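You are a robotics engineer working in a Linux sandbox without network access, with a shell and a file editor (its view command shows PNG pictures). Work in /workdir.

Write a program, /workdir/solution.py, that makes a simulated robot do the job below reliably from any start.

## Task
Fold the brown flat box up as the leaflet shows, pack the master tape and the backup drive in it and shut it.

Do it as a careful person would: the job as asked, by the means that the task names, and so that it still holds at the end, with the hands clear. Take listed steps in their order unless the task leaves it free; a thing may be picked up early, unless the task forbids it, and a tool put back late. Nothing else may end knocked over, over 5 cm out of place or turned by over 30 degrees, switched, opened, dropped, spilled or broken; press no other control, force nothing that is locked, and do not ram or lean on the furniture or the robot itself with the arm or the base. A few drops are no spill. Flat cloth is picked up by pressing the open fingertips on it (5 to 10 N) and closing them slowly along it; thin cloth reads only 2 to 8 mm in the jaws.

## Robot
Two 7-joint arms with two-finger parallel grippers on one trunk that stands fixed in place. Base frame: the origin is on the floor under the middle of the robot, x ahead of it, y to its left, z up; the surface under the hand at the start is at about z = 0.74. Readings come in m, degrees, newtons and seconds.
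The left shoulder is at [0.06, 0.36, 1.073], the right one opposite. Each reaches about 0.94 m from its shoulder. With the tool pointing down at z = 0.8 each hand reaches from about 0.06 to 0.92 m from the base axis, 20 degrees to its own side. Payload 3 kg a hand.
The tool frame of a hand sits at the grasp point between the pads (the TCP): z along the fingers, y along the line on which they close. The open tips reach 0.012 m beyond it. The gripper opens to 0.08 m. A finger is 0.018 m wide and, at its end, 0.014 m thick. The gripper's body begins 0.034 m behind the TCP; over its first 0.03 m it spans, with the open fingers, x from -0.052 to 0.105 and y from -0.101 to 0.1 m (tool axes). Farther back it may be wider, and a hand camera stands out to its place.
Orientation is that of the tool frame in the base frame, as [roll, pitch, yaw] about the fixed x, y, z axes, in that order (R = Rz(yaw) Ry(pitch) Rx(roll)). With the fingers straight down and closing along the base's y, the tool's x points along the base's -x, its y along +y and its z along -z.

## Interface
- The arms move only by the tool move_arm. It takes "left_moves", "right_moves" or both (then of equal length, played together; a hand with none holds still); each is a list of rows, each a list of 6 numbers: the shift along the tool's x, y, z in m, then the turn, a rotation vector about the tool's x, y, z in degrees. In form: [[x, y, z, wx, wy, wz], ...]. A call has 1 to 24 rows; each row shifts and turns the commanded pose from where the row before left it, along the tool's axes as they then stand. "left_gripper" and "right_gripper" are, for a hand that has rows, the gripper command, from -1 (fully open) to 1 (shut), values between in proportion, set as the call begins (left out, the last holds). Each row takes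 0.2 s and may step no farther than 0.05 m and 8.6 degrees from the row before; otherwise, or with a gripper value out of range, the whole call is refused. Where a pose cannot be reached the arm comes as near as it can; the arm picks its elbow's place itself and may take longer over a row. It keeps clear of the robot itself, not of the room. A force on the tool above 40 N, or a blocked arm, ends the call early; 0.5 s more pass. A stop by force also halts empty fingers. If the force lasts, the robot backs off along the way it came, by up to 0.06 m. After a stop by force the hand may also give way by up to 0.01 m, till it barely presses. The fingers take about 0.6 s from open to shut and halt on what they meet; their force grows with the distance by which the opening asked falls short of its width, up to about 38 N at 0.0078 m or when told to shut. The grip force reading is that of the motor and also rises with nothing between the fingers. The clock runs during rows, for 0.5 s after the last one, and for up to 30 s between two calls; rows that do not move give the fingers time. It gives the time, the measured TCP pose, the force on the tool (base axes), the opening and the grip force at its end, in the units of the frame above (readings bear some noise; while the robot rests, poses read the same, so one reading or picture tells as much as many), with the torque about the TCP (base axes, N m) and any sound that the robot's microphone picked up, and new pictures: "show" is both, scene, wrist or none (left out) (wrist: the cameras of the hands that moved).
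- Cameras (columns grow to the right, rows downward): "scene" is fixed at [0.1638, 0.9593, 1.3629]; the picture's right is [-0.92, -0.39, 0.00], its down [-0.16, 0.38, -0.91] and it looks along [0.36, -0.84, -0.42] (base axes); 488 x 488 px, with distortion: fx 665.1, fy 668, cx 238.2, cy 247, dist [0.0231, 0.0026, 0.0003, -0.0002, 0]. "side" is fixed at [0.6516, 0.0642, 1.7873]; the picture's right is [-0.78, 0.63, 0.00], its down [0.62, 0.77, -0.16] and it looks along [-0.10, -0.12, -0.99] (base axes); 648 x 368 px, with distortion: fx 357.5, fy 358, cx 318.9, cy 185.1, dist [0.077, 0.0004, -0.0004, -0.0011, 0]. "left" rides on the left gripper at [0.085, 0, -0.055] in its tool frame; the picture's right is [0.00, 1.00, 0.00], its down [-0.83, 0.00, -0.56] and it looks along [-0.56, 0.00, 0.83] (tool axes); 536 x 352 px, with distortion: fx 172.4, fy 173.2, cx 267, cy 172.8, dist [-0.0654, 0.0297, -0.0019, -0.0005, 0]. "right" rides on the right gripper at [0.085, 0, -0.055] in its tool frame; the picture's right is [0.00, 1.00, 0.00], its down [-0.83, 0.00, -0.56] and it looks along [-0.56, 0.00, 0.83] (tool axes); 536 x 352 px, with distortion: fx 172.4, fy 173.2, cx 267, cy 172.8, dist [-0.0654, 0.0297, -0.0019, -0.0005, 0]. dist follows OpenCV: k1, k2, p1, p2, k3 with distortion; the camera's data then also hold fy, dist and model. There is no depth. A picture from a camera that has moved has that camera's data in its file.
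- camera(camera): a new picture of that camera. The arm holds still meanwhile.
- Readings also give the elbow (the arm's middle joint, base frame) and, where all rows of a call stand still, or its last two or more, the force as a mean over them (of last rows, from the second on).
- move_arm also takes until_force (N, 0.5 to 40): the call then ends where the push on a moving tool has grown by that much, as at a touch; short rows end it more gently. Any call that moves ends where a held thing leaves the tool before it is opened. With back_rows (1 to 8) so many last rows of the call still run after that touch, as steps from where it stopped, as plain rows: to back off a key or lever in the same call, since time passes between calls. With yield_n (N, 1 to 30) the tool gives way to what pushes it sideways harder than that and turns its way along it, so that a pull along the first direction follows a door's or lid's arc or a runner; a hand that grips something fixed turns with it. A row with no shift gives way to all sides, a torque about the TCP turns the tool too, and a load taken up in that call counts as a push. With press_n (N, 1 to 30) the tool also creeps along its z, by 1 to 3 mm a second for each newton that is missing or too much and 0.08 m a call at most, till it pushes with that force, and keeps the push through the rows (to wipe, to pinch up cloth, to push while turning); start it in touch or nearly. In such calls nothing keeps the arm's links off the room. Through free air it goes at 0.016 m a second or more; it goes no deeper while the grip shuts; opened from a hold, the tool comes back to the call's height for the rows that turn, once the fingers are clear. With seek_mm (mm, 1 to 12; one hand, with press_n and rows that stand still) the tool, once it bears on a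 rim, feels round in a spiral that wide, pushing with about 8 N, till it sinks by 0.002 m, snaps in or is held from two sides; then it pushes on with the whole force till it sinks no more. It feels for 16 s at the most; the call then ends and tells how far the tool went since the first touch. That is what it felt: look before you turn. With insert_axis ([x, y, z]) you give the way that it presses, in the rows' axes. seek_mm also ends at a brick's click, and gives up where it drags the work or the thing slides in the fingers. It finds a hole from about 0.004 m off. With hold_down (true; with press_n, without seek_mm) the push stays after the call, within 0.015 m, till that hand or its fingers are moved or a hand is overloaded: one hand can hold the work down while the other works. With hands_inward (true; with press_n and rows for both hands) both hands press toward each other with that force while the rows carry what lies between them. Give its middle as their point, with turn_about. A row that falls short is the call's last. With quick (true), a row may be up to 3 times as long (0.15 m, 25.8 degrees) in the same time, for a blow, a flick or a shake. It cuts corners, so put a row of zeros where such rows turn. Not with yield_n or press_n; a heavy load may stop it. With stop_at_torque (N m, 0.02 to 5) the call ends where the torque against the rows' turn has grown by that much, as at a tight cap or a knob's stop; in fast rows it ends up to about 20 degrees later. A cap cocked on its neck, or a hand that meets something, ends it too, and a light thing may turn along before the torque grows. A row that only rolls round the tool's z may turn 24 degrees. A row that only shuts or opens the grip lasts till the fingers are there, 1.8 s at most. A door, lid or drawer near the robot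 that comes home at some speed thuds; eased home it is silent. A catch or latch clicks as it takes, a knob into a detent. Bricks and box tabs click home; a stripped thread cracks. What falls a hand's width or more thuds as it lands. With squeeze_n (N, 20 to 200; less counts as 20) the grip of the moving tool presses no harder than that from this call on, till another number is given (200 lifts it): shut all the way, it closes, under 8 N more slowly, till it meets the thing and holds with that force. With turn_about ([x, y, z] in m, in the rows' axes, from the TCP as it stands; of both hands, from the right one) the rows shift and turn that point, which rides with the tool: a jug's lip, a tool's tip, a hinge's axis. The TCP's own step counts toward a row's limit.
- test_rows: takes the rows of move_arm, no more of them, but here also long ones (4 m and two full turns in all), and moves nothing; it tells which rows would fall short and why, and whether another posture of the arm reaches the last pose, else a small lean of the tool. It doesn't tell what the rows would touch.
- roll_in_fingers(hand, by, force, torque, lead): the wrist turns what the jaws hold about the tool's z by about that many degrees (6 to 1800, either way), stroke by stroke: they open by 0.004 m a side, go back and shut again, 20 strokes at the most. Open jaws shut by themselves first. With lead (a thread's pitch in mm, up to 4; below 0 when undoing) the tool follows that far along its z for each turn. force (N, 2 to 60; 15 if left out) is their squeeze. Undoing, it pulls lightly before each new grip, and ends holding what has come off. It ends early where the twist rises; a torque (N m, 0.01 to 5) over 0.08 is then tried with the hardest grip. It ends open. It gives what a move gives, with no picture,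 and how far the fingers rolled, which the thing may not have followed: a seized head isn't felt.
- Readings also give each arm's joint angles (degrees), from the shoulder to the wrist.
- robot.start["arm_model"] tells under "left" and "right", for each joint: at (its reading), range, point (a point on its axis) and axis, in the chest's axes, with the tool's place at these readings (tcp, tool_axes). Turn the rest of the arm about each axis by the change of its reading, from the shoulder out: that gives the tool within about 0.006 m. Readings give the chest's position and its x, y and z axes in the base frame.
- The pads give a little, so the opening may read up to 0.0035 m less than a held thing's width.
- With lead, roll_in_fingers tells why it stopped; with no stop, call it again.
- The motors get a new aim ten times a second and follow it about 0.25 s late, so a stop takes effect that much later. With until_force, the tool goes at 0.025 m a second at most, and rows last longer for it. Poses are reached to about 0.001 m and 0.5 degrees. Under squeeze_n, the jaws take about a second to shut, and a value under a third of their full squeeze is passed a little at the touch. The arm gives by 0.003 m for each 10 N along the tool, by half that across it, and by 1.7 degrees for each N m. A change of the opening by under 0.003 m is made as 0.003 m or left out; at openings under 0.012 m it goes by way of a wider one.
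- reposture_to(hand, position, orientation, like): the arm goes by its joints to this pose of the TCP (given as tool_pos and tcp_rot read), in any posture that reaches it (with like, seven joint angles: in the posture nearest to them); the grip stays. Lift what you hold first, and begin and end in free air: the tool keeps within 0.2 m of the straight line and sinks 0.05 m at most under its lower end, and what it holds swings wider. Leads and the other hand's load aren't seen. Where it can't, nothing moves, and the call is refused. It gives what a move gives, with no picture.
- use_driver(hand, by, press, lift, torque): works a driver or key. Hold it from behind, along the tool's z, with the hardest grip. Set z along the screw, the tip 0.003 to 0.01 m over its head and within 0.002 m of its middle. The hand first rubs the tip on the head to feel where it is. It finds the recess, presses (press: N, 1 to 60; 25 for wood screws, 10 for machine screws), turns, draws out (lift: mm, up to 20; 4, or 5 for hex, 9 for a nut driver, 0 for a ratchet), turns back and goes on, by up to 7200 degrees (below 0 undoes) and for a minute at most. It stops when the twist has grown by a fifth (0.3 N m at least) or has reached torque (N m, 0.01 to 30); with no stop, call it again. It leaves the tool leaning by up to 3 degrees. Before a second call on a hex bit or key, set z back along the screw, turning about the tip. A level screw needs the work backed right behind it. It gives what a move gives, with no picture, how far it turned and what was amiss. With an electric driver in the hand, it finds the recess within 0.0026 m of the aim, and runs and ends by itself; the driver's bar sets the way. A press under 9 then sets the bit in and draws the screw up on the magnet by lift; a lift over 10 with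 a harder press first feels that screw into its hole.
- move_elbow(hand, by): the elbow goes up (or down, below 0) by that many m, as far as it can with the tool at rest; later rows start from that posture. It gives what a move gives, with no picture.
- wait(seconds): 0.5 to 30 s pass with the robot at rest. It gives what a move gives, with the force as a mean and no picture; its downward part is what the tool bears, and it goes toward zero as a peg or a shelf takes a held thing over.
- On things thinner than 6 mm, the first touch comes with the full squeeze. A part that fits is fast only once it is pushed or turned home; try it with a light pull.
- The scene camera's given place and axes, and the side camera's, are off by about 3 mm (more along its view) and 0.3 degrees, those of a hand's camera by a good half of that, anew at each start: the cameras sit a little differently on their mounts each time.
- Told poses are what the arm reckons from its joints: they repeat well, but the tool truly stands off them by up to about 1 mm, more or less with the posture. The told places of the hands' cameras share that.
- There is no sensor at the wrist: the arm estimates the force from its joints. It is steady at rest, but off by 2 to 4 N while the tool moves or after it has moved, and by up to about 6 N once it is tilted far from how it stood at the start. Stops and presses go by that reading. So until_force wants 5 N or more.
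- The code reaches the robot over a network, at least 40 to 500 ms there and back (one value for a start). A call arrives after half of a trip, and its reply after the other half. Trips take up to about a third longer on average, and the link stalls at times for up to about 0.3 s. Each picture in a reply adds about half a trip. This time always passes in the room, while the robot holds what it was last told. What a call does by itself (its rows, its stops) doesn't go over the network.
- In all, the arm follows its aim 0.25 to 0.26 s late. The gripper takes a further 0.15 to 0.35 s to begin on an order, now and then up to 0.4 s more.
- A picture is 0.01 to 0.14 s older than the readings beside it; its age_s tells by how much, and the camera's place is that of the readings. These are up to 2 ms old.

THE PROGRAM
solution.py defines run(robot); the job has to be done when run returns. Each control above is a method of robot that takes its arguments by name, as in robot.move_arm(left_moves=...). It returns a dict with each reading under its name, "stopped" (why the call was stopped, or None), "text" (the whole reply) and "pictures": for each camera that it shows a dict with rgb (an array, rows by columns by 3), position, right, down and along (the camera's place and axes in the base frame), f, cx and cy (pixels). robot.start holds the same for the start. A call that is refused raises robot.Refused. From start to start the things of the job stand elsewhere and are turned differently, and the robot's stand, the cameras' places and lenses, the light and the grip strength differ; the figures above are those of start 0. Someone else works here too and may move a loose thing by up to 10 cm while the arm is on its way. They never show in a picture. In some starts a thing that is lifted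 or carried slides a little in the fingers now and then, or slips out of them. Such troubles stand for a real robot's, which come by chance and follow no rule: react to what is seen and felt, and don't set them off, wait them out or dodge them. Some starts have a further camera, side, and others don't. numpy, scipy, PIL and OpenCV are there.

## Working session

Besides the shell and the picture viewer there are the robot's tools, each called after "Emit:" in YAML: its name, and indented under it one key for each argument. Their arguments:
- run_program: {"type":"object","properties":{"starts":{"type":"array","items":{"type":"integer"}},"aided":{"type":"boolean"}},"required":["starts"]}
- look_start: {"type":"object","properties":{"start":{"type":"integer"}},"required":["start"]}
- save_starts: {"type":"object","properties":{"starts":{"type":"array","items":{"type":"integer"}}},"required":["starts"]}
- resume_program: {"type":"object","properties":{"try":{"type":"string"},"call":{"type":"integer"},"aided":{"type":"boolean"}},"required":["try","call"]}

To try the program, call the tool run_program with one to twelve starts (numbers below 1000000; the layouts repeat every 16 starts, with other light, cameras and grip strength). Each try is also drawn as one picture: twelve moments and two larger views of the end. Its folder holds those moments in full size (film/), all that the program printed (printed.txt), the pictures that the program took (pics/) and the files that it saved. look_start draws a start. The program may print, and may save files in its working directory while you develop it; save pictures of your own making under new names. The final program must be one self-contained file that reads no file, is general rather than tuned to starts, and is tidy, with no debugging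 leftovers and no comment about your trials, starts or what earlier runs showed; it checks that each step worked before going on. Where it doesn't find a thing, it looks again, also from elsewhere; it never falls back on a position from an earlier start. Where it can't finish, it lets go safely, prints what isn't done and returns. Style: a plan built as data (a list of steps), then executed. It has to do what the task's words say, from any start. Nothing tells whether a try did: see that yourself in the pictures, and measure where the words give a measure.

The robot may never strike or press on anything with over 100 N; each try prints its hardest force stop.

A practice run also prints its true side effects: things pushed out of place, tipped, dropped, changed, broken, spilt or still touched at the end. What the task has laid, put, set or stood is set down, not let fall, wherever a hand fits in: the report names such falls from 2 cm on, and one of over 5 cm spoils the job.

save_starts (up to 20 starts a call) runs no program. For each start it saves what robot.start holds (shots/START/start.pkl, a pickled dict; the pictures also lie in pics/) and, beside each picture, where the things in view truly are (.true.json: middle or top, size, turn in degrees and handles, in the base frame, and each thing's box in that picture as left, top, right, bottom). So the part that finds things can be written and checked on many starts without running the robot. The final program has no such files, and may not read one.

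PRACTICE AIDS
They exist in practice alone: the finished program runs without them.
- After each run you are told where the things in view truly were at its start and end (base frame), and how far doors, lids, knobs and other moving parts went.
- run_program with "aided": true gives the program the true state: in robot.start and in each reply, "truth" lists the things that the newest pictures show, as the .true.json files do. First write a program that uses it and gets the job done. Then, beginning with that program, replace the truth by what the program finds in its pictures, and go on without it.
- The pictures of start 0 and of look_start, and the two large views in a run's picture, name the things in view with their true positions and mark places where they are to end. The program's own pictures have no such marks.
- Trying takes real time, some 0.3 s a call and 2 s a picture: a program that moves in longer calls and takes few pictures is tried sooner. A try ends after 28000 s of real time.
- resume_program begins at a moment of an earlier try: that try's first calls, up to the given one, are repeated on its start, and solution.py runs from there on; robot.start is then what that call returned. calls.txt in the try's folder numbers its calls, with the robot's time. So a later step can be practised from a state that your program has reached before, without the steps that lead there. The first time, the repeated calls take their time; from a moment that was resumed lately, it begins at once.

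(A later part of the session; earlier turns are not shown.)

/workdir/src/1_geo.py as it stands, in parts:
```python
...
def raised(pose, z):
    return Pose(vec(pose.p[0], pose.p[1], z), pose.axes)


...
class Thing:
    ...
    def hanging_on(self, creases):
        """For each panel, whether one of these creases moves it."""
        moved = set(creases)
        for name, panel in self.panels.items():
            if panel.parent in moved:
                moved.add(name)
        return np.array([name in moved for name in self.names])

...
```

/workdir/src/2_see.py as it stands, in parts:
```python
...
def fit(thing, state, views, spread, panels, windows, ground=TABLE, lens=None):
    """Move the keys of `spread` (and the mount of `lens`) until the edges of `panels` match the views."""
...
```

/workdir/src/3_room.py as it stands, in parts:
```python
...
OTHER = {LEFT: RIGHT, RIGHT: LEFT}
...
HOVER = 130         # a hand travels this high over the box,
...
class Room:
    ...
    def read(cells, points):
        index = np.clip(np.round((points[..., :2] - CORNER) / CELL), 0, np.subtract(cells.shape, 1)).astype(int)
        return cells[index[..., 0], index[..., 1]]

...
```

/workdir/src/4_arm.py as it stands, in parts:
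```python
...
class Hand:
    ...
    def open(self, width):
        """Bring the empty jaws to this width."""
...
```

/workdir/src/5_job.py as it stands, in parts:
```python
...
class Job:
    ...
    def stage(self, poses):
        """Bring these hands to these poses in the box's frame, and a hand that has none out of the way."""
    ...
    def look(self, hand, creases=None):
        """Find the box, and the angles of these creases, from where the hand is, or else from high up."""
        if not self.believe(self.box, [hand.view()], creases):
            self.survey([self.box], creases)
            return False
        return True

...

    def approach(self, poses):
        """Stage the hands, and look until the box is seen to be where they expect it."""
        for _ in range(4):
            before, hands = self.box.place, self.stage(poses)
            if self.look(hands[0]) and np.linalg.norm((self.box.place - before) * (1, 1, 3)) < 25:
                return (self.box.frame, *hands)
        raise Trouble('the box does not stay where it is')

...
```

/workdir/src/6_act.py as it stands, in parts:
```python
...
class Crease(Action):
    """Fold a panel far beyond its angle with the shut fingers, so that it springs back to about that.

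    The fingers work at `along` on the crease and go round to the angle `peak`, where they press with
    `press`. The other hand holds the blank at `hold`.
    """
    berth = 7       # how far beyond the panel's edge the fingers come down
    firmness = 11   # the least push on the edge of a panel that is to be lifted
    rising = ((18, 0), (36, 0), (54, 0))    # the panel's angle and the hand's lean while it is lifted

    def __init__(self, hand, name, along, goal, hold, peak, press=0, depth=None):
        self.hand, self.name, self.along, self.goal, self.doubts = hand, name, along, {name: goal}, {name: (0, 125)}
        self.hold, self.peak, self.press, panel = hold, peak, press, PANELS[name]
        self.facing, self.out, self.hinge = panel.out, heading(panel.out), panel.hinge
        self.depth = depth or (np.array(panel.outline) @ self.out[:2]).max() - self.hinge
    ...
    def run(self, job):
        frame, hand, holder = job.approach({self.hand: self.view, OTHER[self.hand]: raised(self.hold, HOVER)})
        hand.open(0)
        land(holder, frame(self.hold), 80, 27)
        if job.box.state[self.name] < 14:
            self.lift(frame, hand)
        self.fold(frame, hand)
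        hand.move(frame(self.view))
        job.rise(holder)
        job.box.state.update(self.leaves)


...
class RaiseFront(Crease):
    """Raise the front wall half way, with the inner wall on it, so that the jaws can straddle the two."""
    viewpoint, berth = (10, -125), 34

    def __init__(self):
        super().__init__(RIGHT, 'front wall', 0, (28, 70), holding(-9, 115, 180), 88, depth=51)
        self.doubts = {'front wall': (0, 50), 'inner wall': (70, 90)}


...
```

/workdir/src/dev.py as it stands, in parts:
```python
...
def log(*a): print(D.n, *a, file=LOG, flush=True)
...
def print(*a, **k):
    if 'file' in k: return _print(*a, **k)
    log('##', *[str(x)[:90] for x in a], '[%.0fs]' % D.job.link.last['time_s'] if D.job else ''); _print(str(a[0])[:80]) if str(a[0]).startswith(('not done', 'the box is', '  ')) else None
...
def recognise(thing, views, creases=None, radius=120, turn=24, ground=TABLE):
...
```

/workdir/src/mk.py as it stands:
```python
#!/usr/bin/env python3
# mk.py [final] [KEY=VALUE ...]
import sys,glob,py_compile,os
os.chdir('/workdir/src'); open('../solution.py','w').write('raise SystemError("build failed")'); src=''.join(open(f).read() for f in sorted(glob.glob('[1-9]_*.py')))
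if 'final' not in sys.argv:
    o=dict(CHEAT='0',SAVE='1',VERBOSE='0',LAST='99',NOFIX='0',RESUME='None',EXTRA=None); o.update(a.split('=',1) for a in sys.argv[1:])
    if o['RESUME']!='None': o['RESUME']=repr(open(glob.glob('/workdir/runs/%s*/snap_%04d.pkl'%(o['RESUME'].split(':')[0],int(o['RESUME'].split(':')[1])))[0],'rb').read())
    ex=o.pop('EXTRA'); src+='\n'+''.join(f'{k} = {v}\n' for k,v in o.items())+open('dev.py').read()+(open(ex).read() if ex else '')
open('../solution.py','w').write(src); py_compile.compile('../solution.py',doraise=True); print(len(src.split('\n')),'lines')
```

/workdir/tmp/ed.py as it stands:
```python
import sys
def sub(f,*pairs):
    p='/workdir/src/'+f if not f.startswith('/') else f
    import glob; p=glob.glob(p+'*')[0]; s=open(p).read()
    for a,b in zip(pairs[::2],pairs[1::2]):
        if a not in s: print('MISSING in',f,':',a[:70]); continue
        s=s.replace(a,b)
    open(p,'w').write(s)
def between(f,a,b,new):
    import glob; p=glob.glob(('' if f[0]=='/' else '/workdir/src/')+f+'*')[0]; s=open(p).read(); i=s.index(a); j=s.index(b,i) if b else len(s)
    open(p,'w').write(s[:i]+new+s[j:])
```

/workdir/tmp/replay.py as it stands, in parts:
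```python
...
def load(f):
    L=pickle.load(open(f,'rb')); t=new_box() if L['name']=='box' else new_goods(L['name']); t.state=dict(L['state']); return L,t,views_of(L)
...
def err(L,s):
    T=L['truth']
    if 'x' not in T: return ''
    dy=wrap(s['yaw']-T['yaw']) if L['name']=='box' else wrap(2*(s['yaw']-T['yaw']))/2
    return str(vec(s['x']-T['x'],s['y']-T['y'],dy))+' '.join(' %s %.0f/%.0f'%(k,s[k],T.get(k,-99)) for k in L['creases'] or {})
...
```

```bash
cd /workdir; cat > tmp/evr.py <<'E'
import sys,glob,re; sys.path.insert(0,'/workdir/tmp')
from replay import *
for d in sorted(glob.glob('/workdir/runs/10[4-9]*')):
    ls=open(d+'/log.txt').read().split('\n')
    for i,l in enumerate(ls):
        if ('## raise the front' in l or '## lock the' in l) and 'see box 1' in ls[i+1]:
            f=d+'/look_%04d_box.pkl'%int(ls[i+1].split()[0]); L,t,vs=load(f)
            if 'raise' in l and L['truth']['inner wall']<30: continue
            s,q=recognise(t,vs,{k:(t.state[k],t.state[k]+1) for k in ('front wall',)},L['radius'],L['turn'],L['ground'])
            loose=t.hanging_on(['front wall']); s2=fit(t,t.state,vs,{'x':10,'y':10,'yaw':5},~loose,(10,6,3,2))
            print(f[14:25],l.split()[2],'q%.2f'%q,err(L,s),'masked',err(L,s2),'was q%.2f'%L['q'],err(L,L['got']),'WT',L['truth']['wall top'])
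E
python3 tmp/evr.py
```

```text
104_start17 raise q0.83 [1.9 1.2 0.4] masked [1.5 1.6 0.2] was q0.83 [0.6 1.6 0.5] WT 6.3
104_start17 lock q0.87 [-2.  -0.1  0.4] masked [-2.  -0.6  0.6] was q0.86 [-1.4 -0.   0.4] WT 6.1
104_start18 raise q0.88 [ 2.3 -0.4  0.2] masked [2.4 0.6 0.9] was q0.80 [3.7 0.2 0.5] WT 6.0
104_start18 lock q0.88 [-1.2 -0.5  0.2] masked [-1.5 -1.1  0.6] was q0.87 [-1.9 -0.8  0.3] WT 6.0
104_start19 raise q0.93 [ 2.8 -0.   0.4] masked [1.3 0.  0. ] was q0.67 [10.4  2.3  0.5] WT 49.8
104_start19 lock q0.84 [-1.4 -0.5  0.5] masked [-1.3 -0.5  0.6] was q0.83 [-1.8 -0.7  0.5] WT 47.7
104_start20 raise q0.68 [1.2 0.8 0.6] masked [1.4 1.4 0.5] was q0.73 [-0.5  1.3  0.4] WT 1.3
104_start20 raise q0.70 [1.8 0.9 0.1] masked [2.1 1.3 0.3] was q0.74 [-0.1  1.4  0.5] WT 1.1
104_start20 raise q0.85 [ 2.5  1.5 -0.1] masked [ 2.2  2.  -0.2] was q0.78 [ 0.6  2.1 -0. ] WT 1.1
104_start21 raise q0.86 [ 2.  -0.6  0.2] masked [ 1.6 -0.1  0.3] was q0.88 [ 0.9 -0.3  0.2] WT 4.3
104_start21 lock q0.88 [-1.8  0.1  0.1] masked [-2.  -0.4  0.3] was q0.88 [-1.9 -0.1  0.2] WT 4.5
104_start22 raise q0.80 [2.7 0.2 0.1] masked [2.8 0.5 0.1] was q0.76 [1.6 0.5 0.1] WT 2.9
104_start22 raise q0.73 [ 2.4  0.2 -0.3] masked [ 3.   0.5 -0.2] was q0.74 [0.7 0.8 0.7] WT 2.7
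104_start22 raise q0.88 [ 2.5 -0.2  0.6] masked [2.8 0.  0.6] was q0.77 [0.9 0.1 1. ] WT 2.7
104_start22 raise q0.87 [ 2.7 -0.1  0.8] masked [3.  0.2 1. ] was q0.77 [1.5 0.5 1.7] WT 2.7
104_start25 raise q0.81 [ 1.1  1.3 -0. ] masked [ 0.8  1.5 -0.7] was q0.83 [-0.2  1.8  0.1] WT 5.0
104_start25 lock q0.87 [-2.3  0.8 -0.3] masked [-2.4  0.1  0.1] was q0.86 [-2.   0.7 -0.2] WT 4.6
104_start25 lock q0.87 [-2.3  0.6  0.4] masked [-2.5  0.5  0.5] was q0.86 [-2.4  0.6  0.4] WT 33.9
104_start30 raise q0.85 [ 3.   0.5 -0.2] masked [ 1.9  0.7 -0.3] was q0.84 [ 1.7  0.6 -0.2] WT 5.2
104_start30 lock q0.88 [-0.4  0.2  0. ] masked [-0.6 -0.2  0.2] was q0.87 [-0.7 -0.1  0.1] WT 4.1
104_start30 lock q0.80 [0.  1.2 0.2] masked [-0.   1.3  0.2] was q0.78 [-0.7  1.1  0.2] WT 85.0
104_start30 lock q0.78 [-0.3  1.1 -0.2] masked [-0.5  1.5 -0.3] was q0.77 [-0.8  1.4 -0.3] WT 83.4
104_start30 lock q0.79 [0.2 0.7 0.4] masked [-0.   1.   0.3] was q0.78 [-0.4  0.9  0.3] WT 84.3
104_start30 lock q0.80 [0.2 1.3 0.5] masked [0.  1.7 0.4] was q0.78 [-0.3  1.7  0.4] WT 84.5
105_start20 raise q0.89 [1.7 1.1 0.7] masked [0.5 1.1 0. ] was q0.56 [6.8 3.3 2.7] WT 39.3
105_start20 lock q0.83 [-1.3  0.8  0.5] masked [-1.8  0.   0.9] was q0.83 [-1.9  0.6  0.5] WT 38.5
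```

```bash
cd /workdir/tmp; cat > e3.py <<'E'
from ed import *
sub('5_','''    def approach(self, poses):
        """Stage the hands, and look until the box is seen to be where they expect it."""
        for _ in range(4):
            before, hands = self.box.place, self.stage(poses)
            if self.look(hands[0]) and np.linalg.norm((self.box.place - before) * (1, 1, 3)) < 25:
''','''    def approach(self, poses, creases=None):
        """Stage the hands, and look until the box is seen to be where they expect it."""
        angles = {name: self.box.state[name] for name in self.box.names[1:]}
        for _ in range(4):
            before, hands = self.box.place, self.stage(poses)
            seen = self.look(hands[0], creases)
            self.box.state.update(angles)
            if seen and np.linalg.norm((self.box.place - before) * (1, 1, 3)) < 25:
''')
sub('6_',"frame, hand, holder = job.approach({self.hand: self.view, OTHER[self.hand]: raised(self.hold, HOVER)})",
"frame, hand, holder = job.approach({self.hand: self.view, OTHER[self.hand]: raised(self.hold, HOVER)}, self.vague)",
"    berth = 7       #","    vague = None    # creases beyond which the panels are no guide to where the box is\n    berth = 7       #",
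"viewpoint, berth = (10, -125), 34","viewpoint, vague, berth = (10, -125), {'front wall': (0, 25)}, 34")
E
python3 e3.py; cd ../src; ./mk.py
```

```text
1806 lines
```

Emit:
run_program:
  starts: [32,36,37,38,39,40,42,43,44,45,47]
  aided: true

```text
start 32: the program ran to its end; ended at 1605 s after 797 calls; force stops 1, the hardest at 40 N; side effects: none; picture: runs/106_start32/film.png
truly, at the start (base frame, m): brown flat box middle [0.578, -0.058, 0.741], turned -84.0 degrees; master tape middle [0.588, 0.163, 0.748], turned -59.0 degrees; brown flat box inside top [0.58, -0.058, 0.743], turned -84.0 degrees; backup drive middle [0.759, 0.183, 0.749], turned 74.0 degrees; brown flat box right side middle [0.59, -0.166, 0.741], turned to 0.0 degrees (shut 90.0, open 0.0); brown flat box right back ear middle [0.687, -0.155, 0.741], turned to 0.0 degrees (shut 90.0, open 0.0); brown flat box back wall middle [0.676, -0.047, 0.741], turned to -0.0 degrees (shut 90.0, open 0.0); brown flat box right front ear middle [0.49, -0.177, 0.741], turned to -0.0 degrees (shut 90.0, open 0.0); purple strip knob middle [0.558, 0.378, 0.749], turned -110.0 degrees; brown flat box right lid wing middle [0.782, -0.135, 0.741], turned to 0.0 degrees (shut 90.0, open 0.0); brown strip knob middle [0.618, 0.326, 0.749], turned -80.0 degrees; brown flat box front wall middle [0.48, -0.069, 0.741], turned to -0.0 degrees (shut 90.0, open 0.0); orange fader cap middle [0.618, 0.378, 0.748], turned -105.0 degrees; brown strip knob middle [0.558, 0.43, 0.749], turned -125.0 degrees; brown flat box lid middle [0.768, -0.037, 0.741], turned to 0.0 degrees (shut 90.0, open 0.0); brown flat box wall top middle [0.456, -0.072, 0.741], turned to -0.0 degrees (shut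 90.0, open 0.0)
truly, at the end (base frame, m): brown flat box middle [0.483, -0.317, 0.742], turned -93.0 degrees; master tape middle [0.473, 0.329, 0.748], turned -90.0 degrees; brown flat box inside top [0.485, -0.317, 0.743], turned -93.0 degrees; backup drive middle [0.464, 0.457, 0.749], turned 90.0 degrees; brown flat box wall top middle [0.41, -0.313, 0.785], turned to 77.0 degrees (shut 90.0, open 0.0); brown flat box right front ear middle [0.407, -0.373, 0.763], turned to 89.5 degrees (shut 90.0, open 0.0); brown flat box right side middle [0.478, -0.404, 0.763], turned to 89.1 degrees (shut 90.0, open 0.0); brown flat box inner wall middle [0.413, -0.313, 0.765], turned to 101.8 degrees (shut 90.0, open 0.0); brown flat box front wall middle [0.406, -0.313, 0.763], turned to 89.5 degrees (shut 90.0, open 0.0); brown flat box left front ear middle [0.413, -0.254, 0.763], turned to 89.6 degrees (shut 90.0, open 0.0); brown flat box right back ear middle [0.557, -0.384, 0.763], turned to 80.6 degrees (shut 90.0, open 0.0); brown strip knob middle [0.558, 0.43, 0.749], turned -125.0 degrees; purple strip knob middle [0.558, 0.378, 0.749], turned -110.0 degrees; brown flat box left side middle [0.488, -0.231, 0.763], turned to 89.9 degrees (shut 90.0, open 0.0); brown flat box left back ear middle [0.563, -0.259, 0.763], turned to 81.8 degrees (shut 90.0, open 0.0); brown flat box back wall middle [0.581, -0.322, 0.742], turned to -0.1 degrees (shut 90.0, open 0.0)
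truly, parts that move: brown flat box right side turns from 90 (shut) to 0 (open) degrees: 0 at the start, -0.1 to 161.8 on the way, 89.1 at the end; brown flat box right back ear turns from 90 (shut) to 0 (open) degrees: 0 at the start, -78.9 to 161.7 on the way, 80.6 at the end; brown flat box back wall turns from 90 (shut) to 0 (open) degrees: -0 at the start, -1.8 to 2.7 on the way, -0.1 at the end; brown flat box right front ear turns from 90 (shut) to 0 (open) degrees: -0 at the start, -78.9 to 160.9 on the way, 89.5 at the end; brown flat box right lid wing turns from 90 (shut) to 0 (open) degrees: 0 at the start, 0 to 0.3 on the way, 0.2 at the end; brown flat box front wall turns from 90 (shut) to 0 (open) degrees: -0 at the start, -0.3 to 90.2 on the way, 89.5 at the end; brown flat box lid turns from 90 (shut) to 0 (open) degrees: 0 at the start, -0.8 to 2.6 on the way, 0.1 at the end; brown flat box wall top turns from 90 (shut) to 0 (open) degrees: -0 at the start, -0 to 111.5 on the way, 77 at the end
  the backup drive is not in the jaws
  the backup drive slipped out
  the left hand stopped in row 3 (right hand): the force on the tool passed its 
  the right jaws are held up
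  not found: box
  not found: box
  not found: box
not done: lock the inner wall in its slots

start 36: the program ran to its end; ended at 913 s after 383 calls; force stops 0; side effects: none; picture: runs/106_start36/film.png
truly, at the start (base frame, m): brown flat box middle [0.399, -0.129, 0.741], turned -87.0 degrees; master tape middle [0.345, 0.124, 0.748], turned 133.0 degrees; brown flat box inside top [0.401, -0.129, 0.743], turned -87.0 degrees; backup drive middle [0.634, 0.172, 0.749], turned -158.0 degrees; yellow key cap middle [0.528, 0.226, 0.747], turned -78.0 degrees; white strip knob middle [0.528, 0.278, 0.749], turned -65.0 degrees; brown strip knob middle [0.468, 0.226, 0.749], turned -80.0 degrees; green strip knob middle [0.528, 0.33, 0.749], turned -45.0 degrees; orange fader cap middle [0.468, 0.278, 0.748], turned -105.0 degrees; brown flat box right lid wing middle [0.598, -0.216, 0.741], turned to 0.0 degrees (shut 90.0, open 0.0); brown flat box left lid wing middle [0.587, -0.02, 0.741], turned to 0.0 degrees (shut 90.0, open 0.0); red key cap middle [0.468, 0.33, 0.747], turned -78.0 degrees; brown flat box right back ear middle [0.503, -0.231, 0.741], turned to 0.0 degrees (shut 90.0, open 0.0); brown flat box lid middle [0.59, -0.118, 0.741], turned to 0.0 degrees (shut 90.0, open 0.0); brown flat box lid flap middle [0.678, -0.113, 0.741], turned to 0.0 degrees (shut 90.0, open 0.0); brown flat box left back ear middle [0.491, -0.016, 0.741], turned to 0.0 degrees (shut 90.0, open 0.0)
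truly, at the end (base frame, m): brown flat box middle [0.399, -0.129, 0.741], turned -87.0 degrees; master tape middle [0.347, 0.269, 0.748], turned 90.0 degrees; brown flat box inside top [0.401, -0.129, 0.743], turned -87.0 degrees; backup drive middle [0.337, 0.49, 0.749], turned 150.0 degrees; leaflet middle [0.58, -0.523, 0.873], turned -106.0 degrees; brown strip knob middle [0.408, 0.33, 0.749], turned -125.0 degrees; red key cap middle [0.468, 0.33, 0.747], turned -78.0 degrees; purple strip knob middle [0.408, 0.278, 0.749], turned -110.0 degrees; orange fader cap middle [0.468, 0.278, 0.748], turned -105.0 degrees; channel strip plinth middle [0.463, 0.59, 0.782], turned -90.0 degrees; green strip knob middle [0.528, 0.33, 0.749], turned -45.0 degrees; brown flat box right side middle [0.405, -0.237, 0.741], turned to 0.0 degrees (shut 90.0, open 0.0); white strip knob middle [0.528, 0.278, 0.749], turned -65.0 degrees; brown flat box right front ear middle [0.305, -0.242, 0.741], turned to -0.0 degrees (shut 90.0, open 0.0); brown strip knob middle [0.468, 0.226, 0.749], turned -80.0 degrees; channel strip hood middle [0.583, 0.59, 0.765], turned -90.0 degrees
truly, parts that move: brown flat box right lid wing turns from 90 (shut) to 0 (open) degrees: 0 at the start, 0 to 0 on the way, 0 at the end; brown flat box left lid wing turns from 90 (shut) to 0 (open) degrees: 0 at the start, 0 to 0 on the way, 0 at the end; brown flat box right back ear turns from 90 (shut) to 0 (open) degrees: 0 at the start, 0 to 0 on the way, 0 at the end; brown flat box lid turns from 90 (shut) to 0 (open) degrees: 0 at the start, 0 to 0 on the way, 0 at the end; brown flat box lid flap turns from 90 (shut) to 0 (open) degrees: 0 at the start, 0 to 0 on the way, 0 at the end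; brown flat box left back ear turns from 90 (shut) to 0 (open) degrees: 0 at the start, 0 to 0 on the way, 0 at the end; brown flat box back wall turns from 90 (shut) to 0 (open) degrees: -0 at the start, -0 to -0 on the way, -0 at the end; brown flat box right side turns from 90 (shut) to 0 (open) degrees: 0 at the start, 0 to 0 on the way, 0 at the end
  the box does not stay where it is
  the box does not stay where it is
  the box does not stay where it is
  the box does not stay where it is
  the box does not stay where it is
  the box does not stay where it is
  the box does not stay where it is
  the box does not stay where it is
not done: feel the table with the right hand

start 37: the program ran to its end; ended at 1214 s after 627 calls; force stops 1, the hardest at 40 N; side effects: none; picture: runs/106_start37/film.png
truly, at the start (base frame, m): brown flat box middle [0.533, -0.095, 0.741], turned -93.0 degrees; master tape middle [0.445, 0.182, 0.748], turned 120.0 degrees; brown flat box inside top [0.534, -0.095, 0.743], turned -93.0 degrees; backup drive middle [0.591, 0.129, 0.749], turned 99.0 degrees; brown strip knob middle [0.518, 0.276, 0.749], turned -80.0 degrees; brown flat box right back ear middle [0.625, -0.207, 0.741], turned to 0.0 degrees (shut 90.0, open 0.0); yellow key cap middle [0.578, 0.276, 0.747], turned -78.0 degrees; brown flat box right lid wing middle [0.722, -0.202, 0.741], turned to 0.0 degrees (shut 90.0, open 0.0); leaflet middle [0.726, -0.464, 0.873], turned -105.0 degrees; brown flat box right side middle [0.528, -0.203, 0.741], turned to 0.0 degrees (shut 90.0, open 0.0); purple strip knob middle [0.458, 0.328, 0.749], turned -110.0 degrees; orange fader cap middle [0.518, 0.328, 0.748], turned -105.0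 degrees; white strip knob middle [0.578, 0.328, 0.749], turned -65.0 degrees; brown flat box back wall middle [0.631, -0.099, 0.741], turned to -0.0 degrees (shut 90.0, open 0.0); brown flat box lid middle [0.724, -0.103, 0.741], turned to 0.0 degrees (shut 90.0, open 0.0); brown flat box left side middle [0.537, 0.014, 0.741], turned to 0.0 degrees (shut 90.0, open 0.0)
truly, at the end (base frame, m): brown flat box middle [0.516, 0.002, 0.741], turned -55.0 degrees; master tape middle [0.491, 0.036, 0.751], turned -145.0 degrees; brown flat box inside top [0.517, 0.003, 0.743], turned -55.0 degrees; backup drive middle [0.534, -0.017, 0.752], turned -146.0 degrees; brown strip knob middle [0.458, 0.38, 0.749], turned -125.0 degrees; purple strip knob middle [0.458, 0.328, 0.749], turned -110.0 degrees; red key cap middle [0.518, 0.38, 0.747], turned -78.0 degrees; orange fader cap middle [0.518, 0.328, 0.748], turned -105.0 degrees; brown strip knob middle [0.518, 0.276, 0.749], turned -80.0 degrees; green strip knob middle [0.578, 0.38, 0.749], turned -45.0 degrees; white strip knob middle [0.578, 0.328, 0.749], turned -65.0 degrees; channel strip plinth middle [0.513, 0.64, 0.782], turned -90.0 degrees; yellow key cap middle [0.578, 0.276, 0.747], turned -78.0 degrees; leaflet middle [0.726, -0.464, 0.873], turned -105.0 degrees
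truly, parts that move: brown flat box right back ear turns from 90 (shut) to 0 (open) degrees: 0 at the start, -78.8 to 162.2 on the way, 89.3 at the end; brown flat box right lid wing turns from 90 (shut) to 0 (open) degrees: 0 at the start, 0 to 172 on the way, 94.7 at the end; brown flat box right side turns from 90 (shut) to 0 (open) degrees: 0 at the start, 0 to 161.8 on the way, 89.6 at the end; brown flat box back wall turns from 90 (shut) to 0 (open) degrees: -0 at the start, -0.6 to 90.6 on the way, 87.4 at the end; brown flat box lid turns from 90 (shut) to 0 (open) degrees: 0 at the start, -0.1 to 91.5 on the way, 91.5 at the end; brown flat box left side turns from 90 (shut) to 0 (open) degrees: 0 at the start, 0 to 161.7 on the way, 88.9 at the end; brown flat box right front ear turns from 90 (shut) to 0 (open) degrees: -0 at the start, -78.9 to 160.5 on the way, 89.5 at the end; brown flat box lid flap turns from 90 (shut) to 0 (open) degrees: 0 at the start, 0 to 114 on the way, 87.9 at the end
  a finger came down on something beside the backup drive
  the left hand stopped in row 6 (left hand): the force on the tool passed its l
the box is done

start 38: the program ran to its end; ended at 1027 s after 525 calls; force stops 0; side effects: none; picture: runs/106_start38/film.png
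truly, at the start (base frame, m): brown flat box middle [0.502, -0.024, 0.741], turned -88.0 degrees; master tape middle [0.463, 0.205, 0.748], turned -174.0 degrees; brown flat box inside top [0.504, -0.024, 0.743], turned -88.0 degrees; backup drive middle [0.598, 0.251, 0.749], turned 88.0 degrees; brown strip knob middle [0.568, 0.326, 0.749], turned -80.0 degrees; yellow key cap middle [0.628, 0.326, 0.747], turned -78.0 degrees; orange fader cap middle [0.568, 0.378, 0.748], turned -105.0 degrees; purple strip knob middle [0.508, 0.378, 0.749], turned -110.0 degrees; white strip knob middle [0.628, 0.378, 0.749], turned -65.0 degrees; red key cap middle [0.568, 0.43, 0.747], turned -78.0 degrees; brown strip knob middle [0.508, 0.43, 0.749], turned -125.0 degrees; green strip knob middle [0.628, 0.43, 0.749], turned -45.0 degrees; brown flat box right side middle [0.505, -0.132, 0.741], turned to 0.0 degrees (shut 90.0, open 0.0); brown flat box front wall middle [0.404, -0.027, 0.741], turned to -0.0 degrees (shut 90.0, open 0.0); brown flat box right front ear middle [0.405, -0.135, 0.741], turned to -0.0 degrees (shut 90.0, open 0.0); brown flat box wall top middle [0.379, -0.028, 0.741], turned to -0.0 degrees (shut 90.0, open 0.0)
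truly, at the end (base frame, m): brown flat box middle [0.507, 0.001, 0.741], turned -60.0 degrees; master tape middle [0.483, 0.036, 0.751], turned -150.0 degrees; brown flat box inside top [0.508, 0.002, 0.743], turned -60.0 degrees; backup drive middle [0.524, -0.024, 0.752], turned -150.0 degrees; brown strip knob middle [0.508, 0.43, 0.749], turned -125.0 degrees; purple strip knob middle [0.508, 0.378, 0.749], turned -110.0 degrees; red key cap middle [0.568, 0.43, 0.747], turned -78.0 degrees; orange fader cap middle [0.568, 0.378, 0.748], turned -105.0 degrees; brown strip knob middle [0.568, 0.326, 0.749], turned -80.0 degrees; green strip knob middle [0.628, 0.43, 0.749], turned -45.0 degrees; white strip knob middle [0.628, 0.378, 0.749], turned -65.0 degrees; yellow key cap middle [0.628, 0.326, 0.747], turned -78.0 degrees; leaflet middle [0.753, -0.423, 0.873], turned -101.0 degrees
truly, parts that move: brown flat box right side turns from 90 (shut) to 0 (open) degrees: 0 at the start, -0.1 to 161.5 on the way, 90.2 at the end; brown flat box front wall turns from 90 (shut) to 0 (open) degrees: -0 at the start, -0.3 to 90.7 on the way, 89.4 at the end; brown flat box right front ear turns from 90 (shut) to 0 (open) degrees: -0 at the start, -78.9 to 158.8 on the way, 89.6 at the end; brown flat box wall top turns from 90 (shut) to 0 (open) degrees: -0 at the start, -0 to 82.6 on the way, 80.9 at the end; brown flat box right back ear turns from 90 (shut) to 0 (open) degrees: 0 at the start, -78.9 to 159.1 on the way, 89.5 at the end; brown flat box inner wall turns from 90 (shut) to 0 (open) degrees: -0 at the start, -0 to 154.5 on the way, 98.1 at the end; brown flat box back wall turns from 90 (shut) to 0 (open) degrees: -0 at the start, -0.5 to 90.6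 on the way, 89.3 at the end; brown flat box left side turns from 90 (shut) to 0 (open) degrees: 0 at the start, -0.1 to 161.7 on the way, 88.9 at the end
the box is done

start 39: the program ran to its end; ended at 1136 s after 600 calls; force stops 0; side effects: none; picture: runs/106_start39/film.png
truly, at the start (base frame, m): brown flat box middle [0.533, -0.047, 0.741], turned -93.0 degrees; master tape middle [0.555, 0.146, 0.748], turned -15.0 degrees; brown flat box inside top [0.535, -0.047, 0.743], turned -93.0 degrees; backup drive middle [0.78, 0.147, 0.749], turned -132.0 degrees; purple strip knob middle [0.508, 0.328, 0.749], turned -110.0 degrees; brown strip knob middle [0.568, 0.276, 0.749], turned -80.0 degrees; orange fader cap middle [0.568, 0.328, 0.748], turned -105.0 degrees; brown strip knob middle [0.508, 0.38, 0.749], turned -125.0 degrees; yellow key cap middle [0.628, 0.276, 0.747], turned -78.0 degrees; red key cap middle [0.568, 0.38, 0.747], turned -78.0 degrees; white strip knob middle [0.628, 0.328, 0.749], turned -65.0 degrees; brown flat box left front ear middle [0.439, 0.067, 0.741], turned to -0.0 degrees (shut 90.0, open 0.0); brown flat box right back ear middle [0.624, -0.16, 0.741], turned to 0.0 degrees (shut 90.0, open 0.0); green strip knob middle [0.628, 0.38, 0.749], turned -45.0 degrees; brown flat box right side middle [0.527, -0.155, 0.741], turned to 0.0 degrees (shut 90.0, open 0.0); brown flat box left side middle [0.539, 0.061, 0.741], turned to 0.0 degrees (shut 90.0, open 0.0)
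truly, at the end (base frame, m): brown flat box middle [0.505, -0.021, 0.741], turned -55.0 degrees; master tape middle [0.479, 0.011, 0.751], turned 35.0 degrees; brown flat box inside top [0.506, -0.02, 0.743], turned -55.0 degrees; brown strip knob middle [0.508, 0.38, 0.749], turned -125.0 degrees; purple strip knob middle [0.508, 0.328, 0.749], turned -110.0 degrees; red key cap middle [0.568, 0.38, 0.747], turned -78.0 degrees; orange fader cap middle [0.568, 0.328, 0.748], turned -105.0 degrees; brown strip knob middle [0.568, 0.276, 0.749], turned -80.0 degrees; green strip knob middle [0.628, 0.38, 0.749], turned -45.0 degrees; white strip knob middle [0.628, 0.328, 0.749], turned -65.0 degrees; channel strip plinth middle [0.563, 0.64, 0.782], turned -90.0 degrees; yellow key cap middle [0.628, 0.276, 0.747], turned -78.0 degrees
truly, parts that move: brown flat box left front ear turns from 90 (shut) to 0 (open) degrees: -0 at the start, -78.9 to 159.7 on the way, 89.5 at the end; brown flat box right back ear turns from 90 (shut) to 0 (open) degrees: 0 at the start, -78.9 to 158.4 on the way, 89.4 at the end; brown flat box right side turns from 90 (shut) to 0 (open) degrees: 0 at the start, -0.1 to 161.8 on the way, 90 at the end; brown flat box left side turns from 90 (shut) to 0 (open) degrees: 0 at the start, 0 to 161.6 on the way, 89.3 at the end; brown flat box right lid wing turns from 90 (shut) to 0 (open) degrees: 0 at the start, -0.1 to 172 on the way, 95.2 at the end; brown flat box back wall turns from 90 (shut) to 0 (open) degrees: -0 at the start, -0.6 to 90.6 on the way, 88.4 at the end; brown flat box right front ear turns from 90 (shut) to 0 (open) degrees: -0 at the start, -78.9 to 159.7 on the way, 89.5 at the end; brown flat box lid turns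 from 90 (shut) to 0 (open) degrees: 0 at the start, -0.1 to 93.2 on the way, 93.2 at the end
  the master tape slipped out
the box is done

start 40: the program ran to its end; ended at 1200 s after 614 calls; force stops 2, the hardest at 40 N; side effects: none; picture: runs/106_start40/film.png
truly, at the start (base frame, m): brown flat box middle [0.581, -0.195, 0.741], turned -88.0 degrees; master tape middle [0.615, 0.003, 0.748], turned -29.0 degrees; brown flat box inside top [0.583, -0.195, 0.743], turned -88.0 degrees; backup drive middle [0.731, 0.043, 0.749], turned 87.0 degrees; yellow key cap middle [0.628, 0.176, 0.747], turned -78.0 degrees; brown strip knob middle [0.568, 0.176, 0.749], turned -80.0 degrees; white strip knob middle [0.628, 0.228, 0.749], turned -65.0 degrees; orange fader cap middle [0.568, 0.228, 0.748], turned -105.0 degrees; green strip knob middle [0.628, 0.28, 0.749], turned -45.0 degrees; red key cap middle [0.568, 0.28, 0.747], turned -78.0 degrees; purple strip knob middle [0.508, 0.228, 0.749], turned -110.0 degrees; brown flat box right front ear middle [0.485, -0.306, 0.741], turned to -0.0 degrees (shut 90.0, open 0.0); brown strip knob middle [0.508, 0.28, 0.749], turned -125.0 degrees; brown flat box inner wall middle [0.434, -0.199, 0.741], turned to 0.0 degrees (shut 90.0, open 0.0); brown flat box wall top middle [0.458, -0.198, 0.741], turned to -0.0 degrees (shut 90.0, open 0.0); brown flat box front wall middle [0.483, -0.198, 0.741], turned to -0.0 degrees (shut 90.0, open 0.0)
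truly, at the end (base frame, m): brown flat box middle [0.505, -0.051, 0.741], turned -55.0 degrees; master tape middle [0.48, -0.017, 0.751], turned 35.0 degrees; brown flat box inside top [0.507, -0.05, 0.743], turned -55.0 degrees; backup drive middle [0.522, -0.078, 0.752], turned -146.0 degrees; brown strip knob middle [0.508, 0.28, 0.749], turned -125.0 degrees; channel strip plinth middle [0.563, 0.54, 0.782], turned -90.0 degrees; purple strip knob middle [0.508, 0.228, 0.749], turned -110.0 degrees; red key cap middle [0.568, 0.28, 0.747], turned -78.0 degrees; orange fader cap middle [0.568, 0.228, 0.748], turned -105.0 degrees; green strip knob middle [0.628, 0.28, 0.749], turned -45.0 degrees; brown flat box wall top middle [0.445, -0.093, 0.785], turned to 79.6 degrees (shut 90.0, open 0.0); channel strip hood middle [0.683, 0.54, 0.765], turned -90.0 degrees
truly, parts that move: brown flat box right front ear turns from 90 (shut) to 0 (open) degrees: -0 at the start, -78.9 to 161.2 on the way, 89.5 at the end; brown flat box inner wall turns from 90 (shut) to 0 (open) degrees: 0 at the start, 0 to 154.6 on the way, 99.3 at the end; brown flat box wall top turns from 90 (shut) to 0 (open) degrees: -0 at the start, -0 to 81.8 on the way, 79.6 at the end; brown flat box front wall turns from 90 (shut) to 0 (open) degrees: -0 at the start, -0.3 to 90.7 on the way, 89.4 at the end; brown flat box right side turns from 90 (shut) to 0 (open) degrees: 0 at the start, -0.1 to 161.9 on the way, 89.8 at the end; brown flat box left front ear turns from 90 (shut) to 0 (open) degrees: -0 at the start, -78.9 to 161 on the way, 89.5 at the end; brown flat box back wall turns from 90 (shut) to 0 (open) degrees: -0 at the start, -0.2 to 90.6 on the way, 88.3 at the end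; brown flat box right back ear turns from 90 (shut) to 0 (open) degrees: 0 at the start, -78.8 to 161.8 on the way, 89.4 at the end
the box is done

start 42: the program ran to its end; ended at 1177 s after 589 calls; force stops 0; side effects: none; picture: runs/106_start42/film.png
truly, at the start (base frame, m): brown flat box middle [0.53, -0.04, 0.741], turned -106.0 degrees; master tape middle [0.394, 0.157, 0.748], turned 11.0 degrees; brown flat box inside top [0.531, -0.041, 0.743], turned -106.0 degrees; backup drive middle [0.562, 0.208, 0.749], turned 60.0 degrees; yellow key cap middle [0.528, 0.326, 0.747], turned -78.0 degrees; white strip knob middle [0.528, 0.378, 0.749], turned -65.0 degrees; green strip knob middle [0.528, 0.43, 0.749], turned -45.0 degrees; brown strip knob middle [0.468, 0.326, 0.749], turned -80.0 degrees; orange fader cap middle [0.468, 0.378, 0.748], turned -105.0 degrees; red key cap middle [0.468, 0.43, 0.747], turned -78.0 degrees; purple strip knob middle [0.408, 0.378, 0.749], turned -110.0 degrees; brown flat box right back ear middle [0.594, -0.171, 0.741], turned to 0.0 degrees (shut 90.0, open 0.0); brown strip knob middle [0.408, 0.43, 0.749], turned -125.0 degrees; brown flat box right lid wing middle [0.689, -0.188, 0.741], turned to 0.0 degrees (shut 90.0, open 0.0); brown flat box right side middle [0.5, -0.144, 0.741], turned to 0.0 degrees (shut 90.0, open 0.0); brown flat box back wall middle [0.624, -0.067, 0.741], turned to -0.0 degrees (shut 90.0, open 0.0)
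truly, at the end (base frame, m): brown flat box middle [0.48, 0.0, 0.741], turned -50.0 degrees; master tape middle [0.45, 0.03, 0.751], turned 40.0 degrees; brown flat box inside top [0.481, 0.001, 0.743], turned -50.0 degrees; backup drive middle [0.507, -0.036, 0.752], turned -142.0 degrees; purple strip knob middle [0.408, 0.378, 0.749], turned -110.0 degrees; red key cap middle [0.468, 0.43, 0.747], turned -78.0 degrees; orange fader cap middle [0.468, 0.378, 0.748], turned -105.0 degrees; leaflet middle [0.63, -0.42, 0.873], turned -98.0 degrees; brown strip knob middle [0.468, 0.326, 0.749], turned -80.0 degrees; green strip knob middle [0.528, 0.43, 0.749], turned -45.0 degrees; white strip knob middle [0.528, 0.378, 0.749], turned -65.0 degrees; yellow key cap middle [0.528, 0.326, 0.747], turned -78.0 degrees; channel strip plinth middle [0.463, 0.69, 0.782], turned -90.0 degrees
truly, parts that move: brown flat box right back ear turns from 90 (shut) to 0 (open) degrees: 0 at the start, -78.9 to 158.3 on the way, 89.4 at the end; brown flat box right lid wing turns from 90 (shut) to 0 (open) degrees: 0 at the start, -0.1 to 172 on the way, 95.3 at the end; brown flat box right side turns from 90 (shut) to 0 (open) degrees: 0 at the start, -0.1 to 161.7 on the way, 89.8 at the end; brown flat box back wall turns from 90 (shut) to 0 (open) degrees: -0 at the start, -0.2 to 90.6 on the way, 88.6 at the end; brown flat box lid turns from 90 (shut) to 0 (open) degrees: 0 at the start, -0.1 to 92 on the way, 92 at the end; brown flat box right front ear turns from 90 (shut) to 0 (open) degrees: -0 at the start, -78.8 to 159.5 on the way, 89.5 at the end; brown flat box left front ear turns from 90 (shut) to 0 (open) degrees: -0 at the start, -78.8 to 160 on the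 way, 89.5 at the end; brown flat box lid flap turns from 90 (shut) to 0 (open) degrees: 0 at the start, 0 to 113.9 on the way, 87.9 at the end
the box is done

start 43: the program ran to its end; ended at 1111 s after 587 calls; force stops 0; side effects: none; picture: runs/106_start43/film.png
truly, at the start (base frame, m): brown flat box middle [0.541, -0.073, 0.741], turned -88.0 degrees; master tape middle [0.408, 0.219, 0.748], turned -4.0 degrees; brown flat box inside top [0.543, -0.073, 0.743], turned -88.0 degrees; backup drive middle [0.604, 0.164, 0.749], turned -24.0 degrees; yellow key cap middle [0.578, 0.276, 0.747], turned -78.0 degrees; white strip knob middle [0.578, 0.328, 0.749], turned -65.0 degrees; brown strip knob middle [0.518, 0.276, 0.749], turned -80.0 degrees; orange fader cap middle [0.518, 0.328, 0.748], turned -105.0 degrees; green strip knob middle [0.578, 0.38, 0.749], turned -45.0 degrees; brown flat box right side middle [0.545, -0.181, 0.741], turned to 0.0 degrees (shut 90.0, open 0.0); red key cap middle [0.518, 0.38, 0.747], turned -78.0 degrees; brown flat box right front ear middle [0.445, -0.184, 0.741], turned to -0.0 degrees (shut 90.0, open 0.0); brown flat box front wall middle [0.443, -0.076, 0.741], turned to -0.0 degrees (shut 90.0, open 0.0); purple strip knob middle [0.458, 0.328, 0.749], turned -110.0 degrees; brown flat box right back ear middle [0.642, -0.178, 0.741], turned to 0.0 degrees (shut 90.0, open 0.0); brown flat box back wall middle [0.64, -0.07, 0.741], turned to -0.0 degrees (shut 90.0, open 0.0)
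truly, at the end (base frame, m): brown flat box middle [0.495, -0.01, 0.741], turned -59.0 degrees; master tape middle [0.472, 0.024, 0.751], turned 31.0 degrees; brown flat box inside top [0.497, -0.01, 0.743], turned -59.0 degrees; backup drive middle [0.511, -0.037, 0.752], turned -149.0 degrees; brown strip knob middle [0.458, 0.38, 0.749], turned -125.0 degrees; purple strip knob middle [0.458, 0.328, 0.749], turned -110.0 degrees; red key cap middle [0.518, 0.38, 0.747], turned -78.0 degrees; orange fader cap middle [0.518, 0.328, 0.748], turned -105.0 degrees; leaflet middle [0.657, -0.444, 0.873], turned -101.0 degrees; brown strip knob middle [0.518, 0.276, 0.749], turned -80.0 degrees; green strip knob middle [0.578, 0.38, 0.749], turned -45.0 degrees; white strip knob middle [0.578, 0.328, 0.749], turned -65.0 degrees; channel strip plinth middle [0.513, 0.64, 0.782], turned -90.0 degrees; yellow key cap middle [0.578, 0.276, 0.747], turned -78.0 degrees
truly, parts that move: brown flat box right side turns from 90 (shut) to 0 (open) degrees: 0 at the start, -0.1 to 161.8 on the way, 90.1 at the end; brown flat box right front ear turns from 90 (shut) to 0 (open) degrees: -0 at the start, -78.9 to 160.2 on the way, 89.6 at the end; brown flat box front wall turns from 90 (shut) to 0 (open) degrees: -0 at the start, -0.3 to 90.7 on the way, 89.4 at the end; brown flat box right back ear turns from 90 (shut) to 0 (open) degrees: 0 at the start, -78.9 to 161 on the way, 89.5 at the end; brown flat box back wall turns from 90 (shut) to 0 (open) degrees: -0 at the start, -0.6 to 90.6 on the way, 89.8 at the end; brown flat box wall top turns from 90 (shut) to 0 (open) degrees: -0 at the start, -0 to 81.6 on the way, 80.5 at the end; brown flat box inner wall turns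 from 90 (shut) to 0 (open) degrees: 0 at the start, 0 to 154.5 on the way, 98.4 at the end; brown flat box left side turns from 90 (shut) to 0 (open) degrees: 0 at the start, -0.1 to 161.7 on the way, 89.1 at the end
the box is done

start 44: the program ran to its end; ended at 1136 s after 585 calls; force stops 0; side effects: none; picture: runs/106_start44/film.png
truly, at the start (base frame, m): brown flat box middle [0.426, -0.099, 0.741], turned -68.0 degrees; master tape middle [0.457, 0.114, 0.748], turned -167.0 degrees; brown flat box inside top [0.427, -0.098, 0.743], turned -68.0 degrees; backup drive middle [0.639, 0.13, 0.749], turned 164.0 degrees; green strip knob middle [0.528, 0.28, 0.749], turned -45.0 degrees; white strip knob middle [0.528, 0.228, 0.749], turned -65.0 degrees; red key cap middle [0.468, 0.28, 0.747], turned -78.0 degrees; orange fader cap middle [0.468, 0.228, 0.748], turned -105.0 degrees; yellow key cap middle [0.528, 0.176, 0.747], turned -78.0 degrees; brown flat box right back ear middle [0.557, -0.162, 0.741], turned to 0.0 degrees (shut 90.0, open 0.0); brown strip knob middle [0.468, 0.176, 0.749], turned -80.0 degrees; brown flat box right side middle [0.467, -0.199, 0.741], turned to 0.0 degrees (shut 90.0, open 0.0); brown strip knob middle [0.408, 0.28, 0.749], turned -125.0 degrees; purple strip knob middle [0.408, 0.228, 0.749], turned -110.0 degrees; brown flat box right lid wing middle [0.643, -0.116, 0.741], turned to 0.0 degrees (shut 90.0, open 0.0); brown flat box back wall middle [0.517, -0.062, 0.741], turned to -0.0 degrees (shut 90.0, open 0.0)
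truly, at the end (base frame, m): brown flat box middle [0.504, -0.034, 0.741], turned -45.0 degrees; master tape middle [0.471, -0.007, 0.751], turned -134.0 degrees; brown flat box inside top [0.505, -0.032, 0.743], turned -45.0 degrees; backup drive middle [0.533, -0.064, 0.752], turned -139.0 degrees; channel strip plinth middle [0.463, 0.54, 0.782], turned -90.0 degrees; brown strip knob middle [0.408, 0.28, 0.749], turned -125.0 degrees; red key cap middle [0.468, 0.28, 0.747], turned -78.0 degrees; purple strip knob middle [0.408, 0.228, 0.749], turned -110.0 degrees; channel strip hood middle [0.583, 0.54, 0.765], turned -90.0 degrees; green strip knob middle [0.528, 0.28, 0.749], turned -45.0 degrees; orange fader cap middle [0.468, 0.228, 0.748], turned -105.0 degrees; white strip knob middle [0.528, 0.228, 0.749], turned -65.0 degrees; leaflet middle [0.672, -0.567, 0.873], turned -108.0 degrees; brown strip knob middle [0.468, 0.176, 0.749], turned -80.0 degrees; yellow key cap middle [0.528, 0.176, 0.747], turned -78.0 degrees; brown flat box right front ear middle [0.495, -0.128, 0.763], turned to 89.5 degrees (shut 90.0, open 0.0)
truly, parts that move: brown flat box right back ear turns from 90 (shut) to 0 (open) degrees: 0 at the start, -78.9 to 159.8 on the way, 89.5 at the end; brown flat box right side turns from 90 (shut) to 0 (open) degrees: 0 at the start, -0.1 to 161.5 on the way, 89.5 at the end; brown flat box right lid wing turns from 90 (shut) to 0 (open) degrees: 0 at the start, -0.1 to 172 on the way, 95.4 at the end; brown flat box back wall turns from 90 (shut) to 0 (open) degrees: -0 at the start, -0.3 to 90.6 on the way, 89.7 at the end; brown flat box right front ear turns from 90 (shut) to 0 (open) degrees: -0 at the start, -78.9 to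 159.1 on the way, 89.5 at the end; brown flat box lid turns from 90 (shut) to 0 (open) degrees: 0 at the start, -0.1 to 92.3 on the way, 92.3 at the end; brown flat box front wall turns from 90 (shut) to 0 (open) degrees: -0 at the start, -0.3 to 90.7 on the way, 89.4 at the end; brown flat box wall top turns from 90 (shut) to 0 (open) degrees: -0 at the start, -0 to 82 on the way, 79.3 at the end
  a finger came down on something beside the master tape
  the backup drive slipped out
the box is done

start 45: the program ran to its end; ended at 1253 s after 587 calls; force stops 0; side effects: none; picture: runs/106_start45/film.png
truly, at the start (base frame, m): brown flat box middle [0.485, -0.162, 0.741], turned -105.0 degrees; master tape middle [0.49, 0.045, 0.748], turned 116.0 degrees; brown flat box inside top [0.487, -0.163, 0.743], turned -105.0 degrees; backup drive middle [0.63, 0.005, 0.749], turned -174.0 degrees; brown flat box right side middle [0.457, -0.267, 0.741], turned to 0.0 degrees (shut 90.0, open 0.0); brown flat box right front ear middle [0.36, -0.24, 0.741], turned to -0.0 degrees (shut 90.0, open 0.0); brown flat box right back ear middle [0.551, -0.292, 0.741], turned to 0.0 degrees (shut 90.0, open 0.0); yellow key cap middle [0.578, 0.126, 0.747], turned -78.0 degrees; white strip knob middle [0.578, 0.178, 0.749], turned -65.0 degrees; brown strip knob middle [0.518, 0.126, 0.749], turned -80.0 degrees; brown flat box front wall middle [0.39, -0.137, 0.741], turned to -0.0 degrees (shut 90.0, open 0.0); green strip knob middle [0.578, 0.23, 0.749], turned -45.0 degrees; orange fader cap middle [0.518, 0.178, 0.748], turned -105.0 degrees; brown flat box wall top middle [0.366, -0.13, 0.741], turned to -0.0 degrees (shut 90.0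, open 0.0); brown flat box inner wall middle [0.343, -0.124, 0.741], turned to 0.0 degrees (shut 90.0, open 0.0); brown flat box back wall middle [0.58, -0.188, 0.741], turned to -0.0 degrees (shut 90.0, open 0.0)
truly, at the end (base frame, m): brown flat box middle [0.528, -0.073, 0.741], turned -50.0 degrees; master tape middle [0.503, -0.04, 0.751], turned -140.0 degrees; brown flat box inside top [0.53, -0.072, 0.743], turned -50.0 degrees; backup drive middle [0.546, -0.1, 0.752], turned -139.0 degrees; channel strip plinth middle [0.513, 0.49, 0.782], turned -90.0 degrees; brown strip knob middle [0.458, 0.23, 0.749], turned -125.0 degrees; channel strip hood middle [0.633, 0.49, 0.765], turned -90.0 degrees; red key cap middle [0.518, 0.23, 0.747], turned -78.0 degrees; purple strip knob middle [0.458, 0.178, 0.749], turned -110.0 degrees; brown flat box right front ear middle [0.51, -0.166, 0.763], turned to 89.5 degrees (shut 90.0, open 0.0); green strip knob middle [0.578, 0.23, 0.749], turned -45.0 degrees; brown flat box wall top middle [0.472, -0.12, 0.785], turned to 82.0 degrees (shut 90.0, open 0.0); leaflet middle [0.677, -0.616, 0.873], turned -104.0 degrees; orange fader cap middle [0.518, 0.178, 0.748], turned -105.0 degrees; brown flat box front wall middle [0.469, -0.122, 0.763], turned to 89.4 degrees (shut 90.0, open 0.0); brown flat box inner wall middle [0.475, -0.117, 0.764], turned to 96.9 degrees (shut 90.0, open 0.0)
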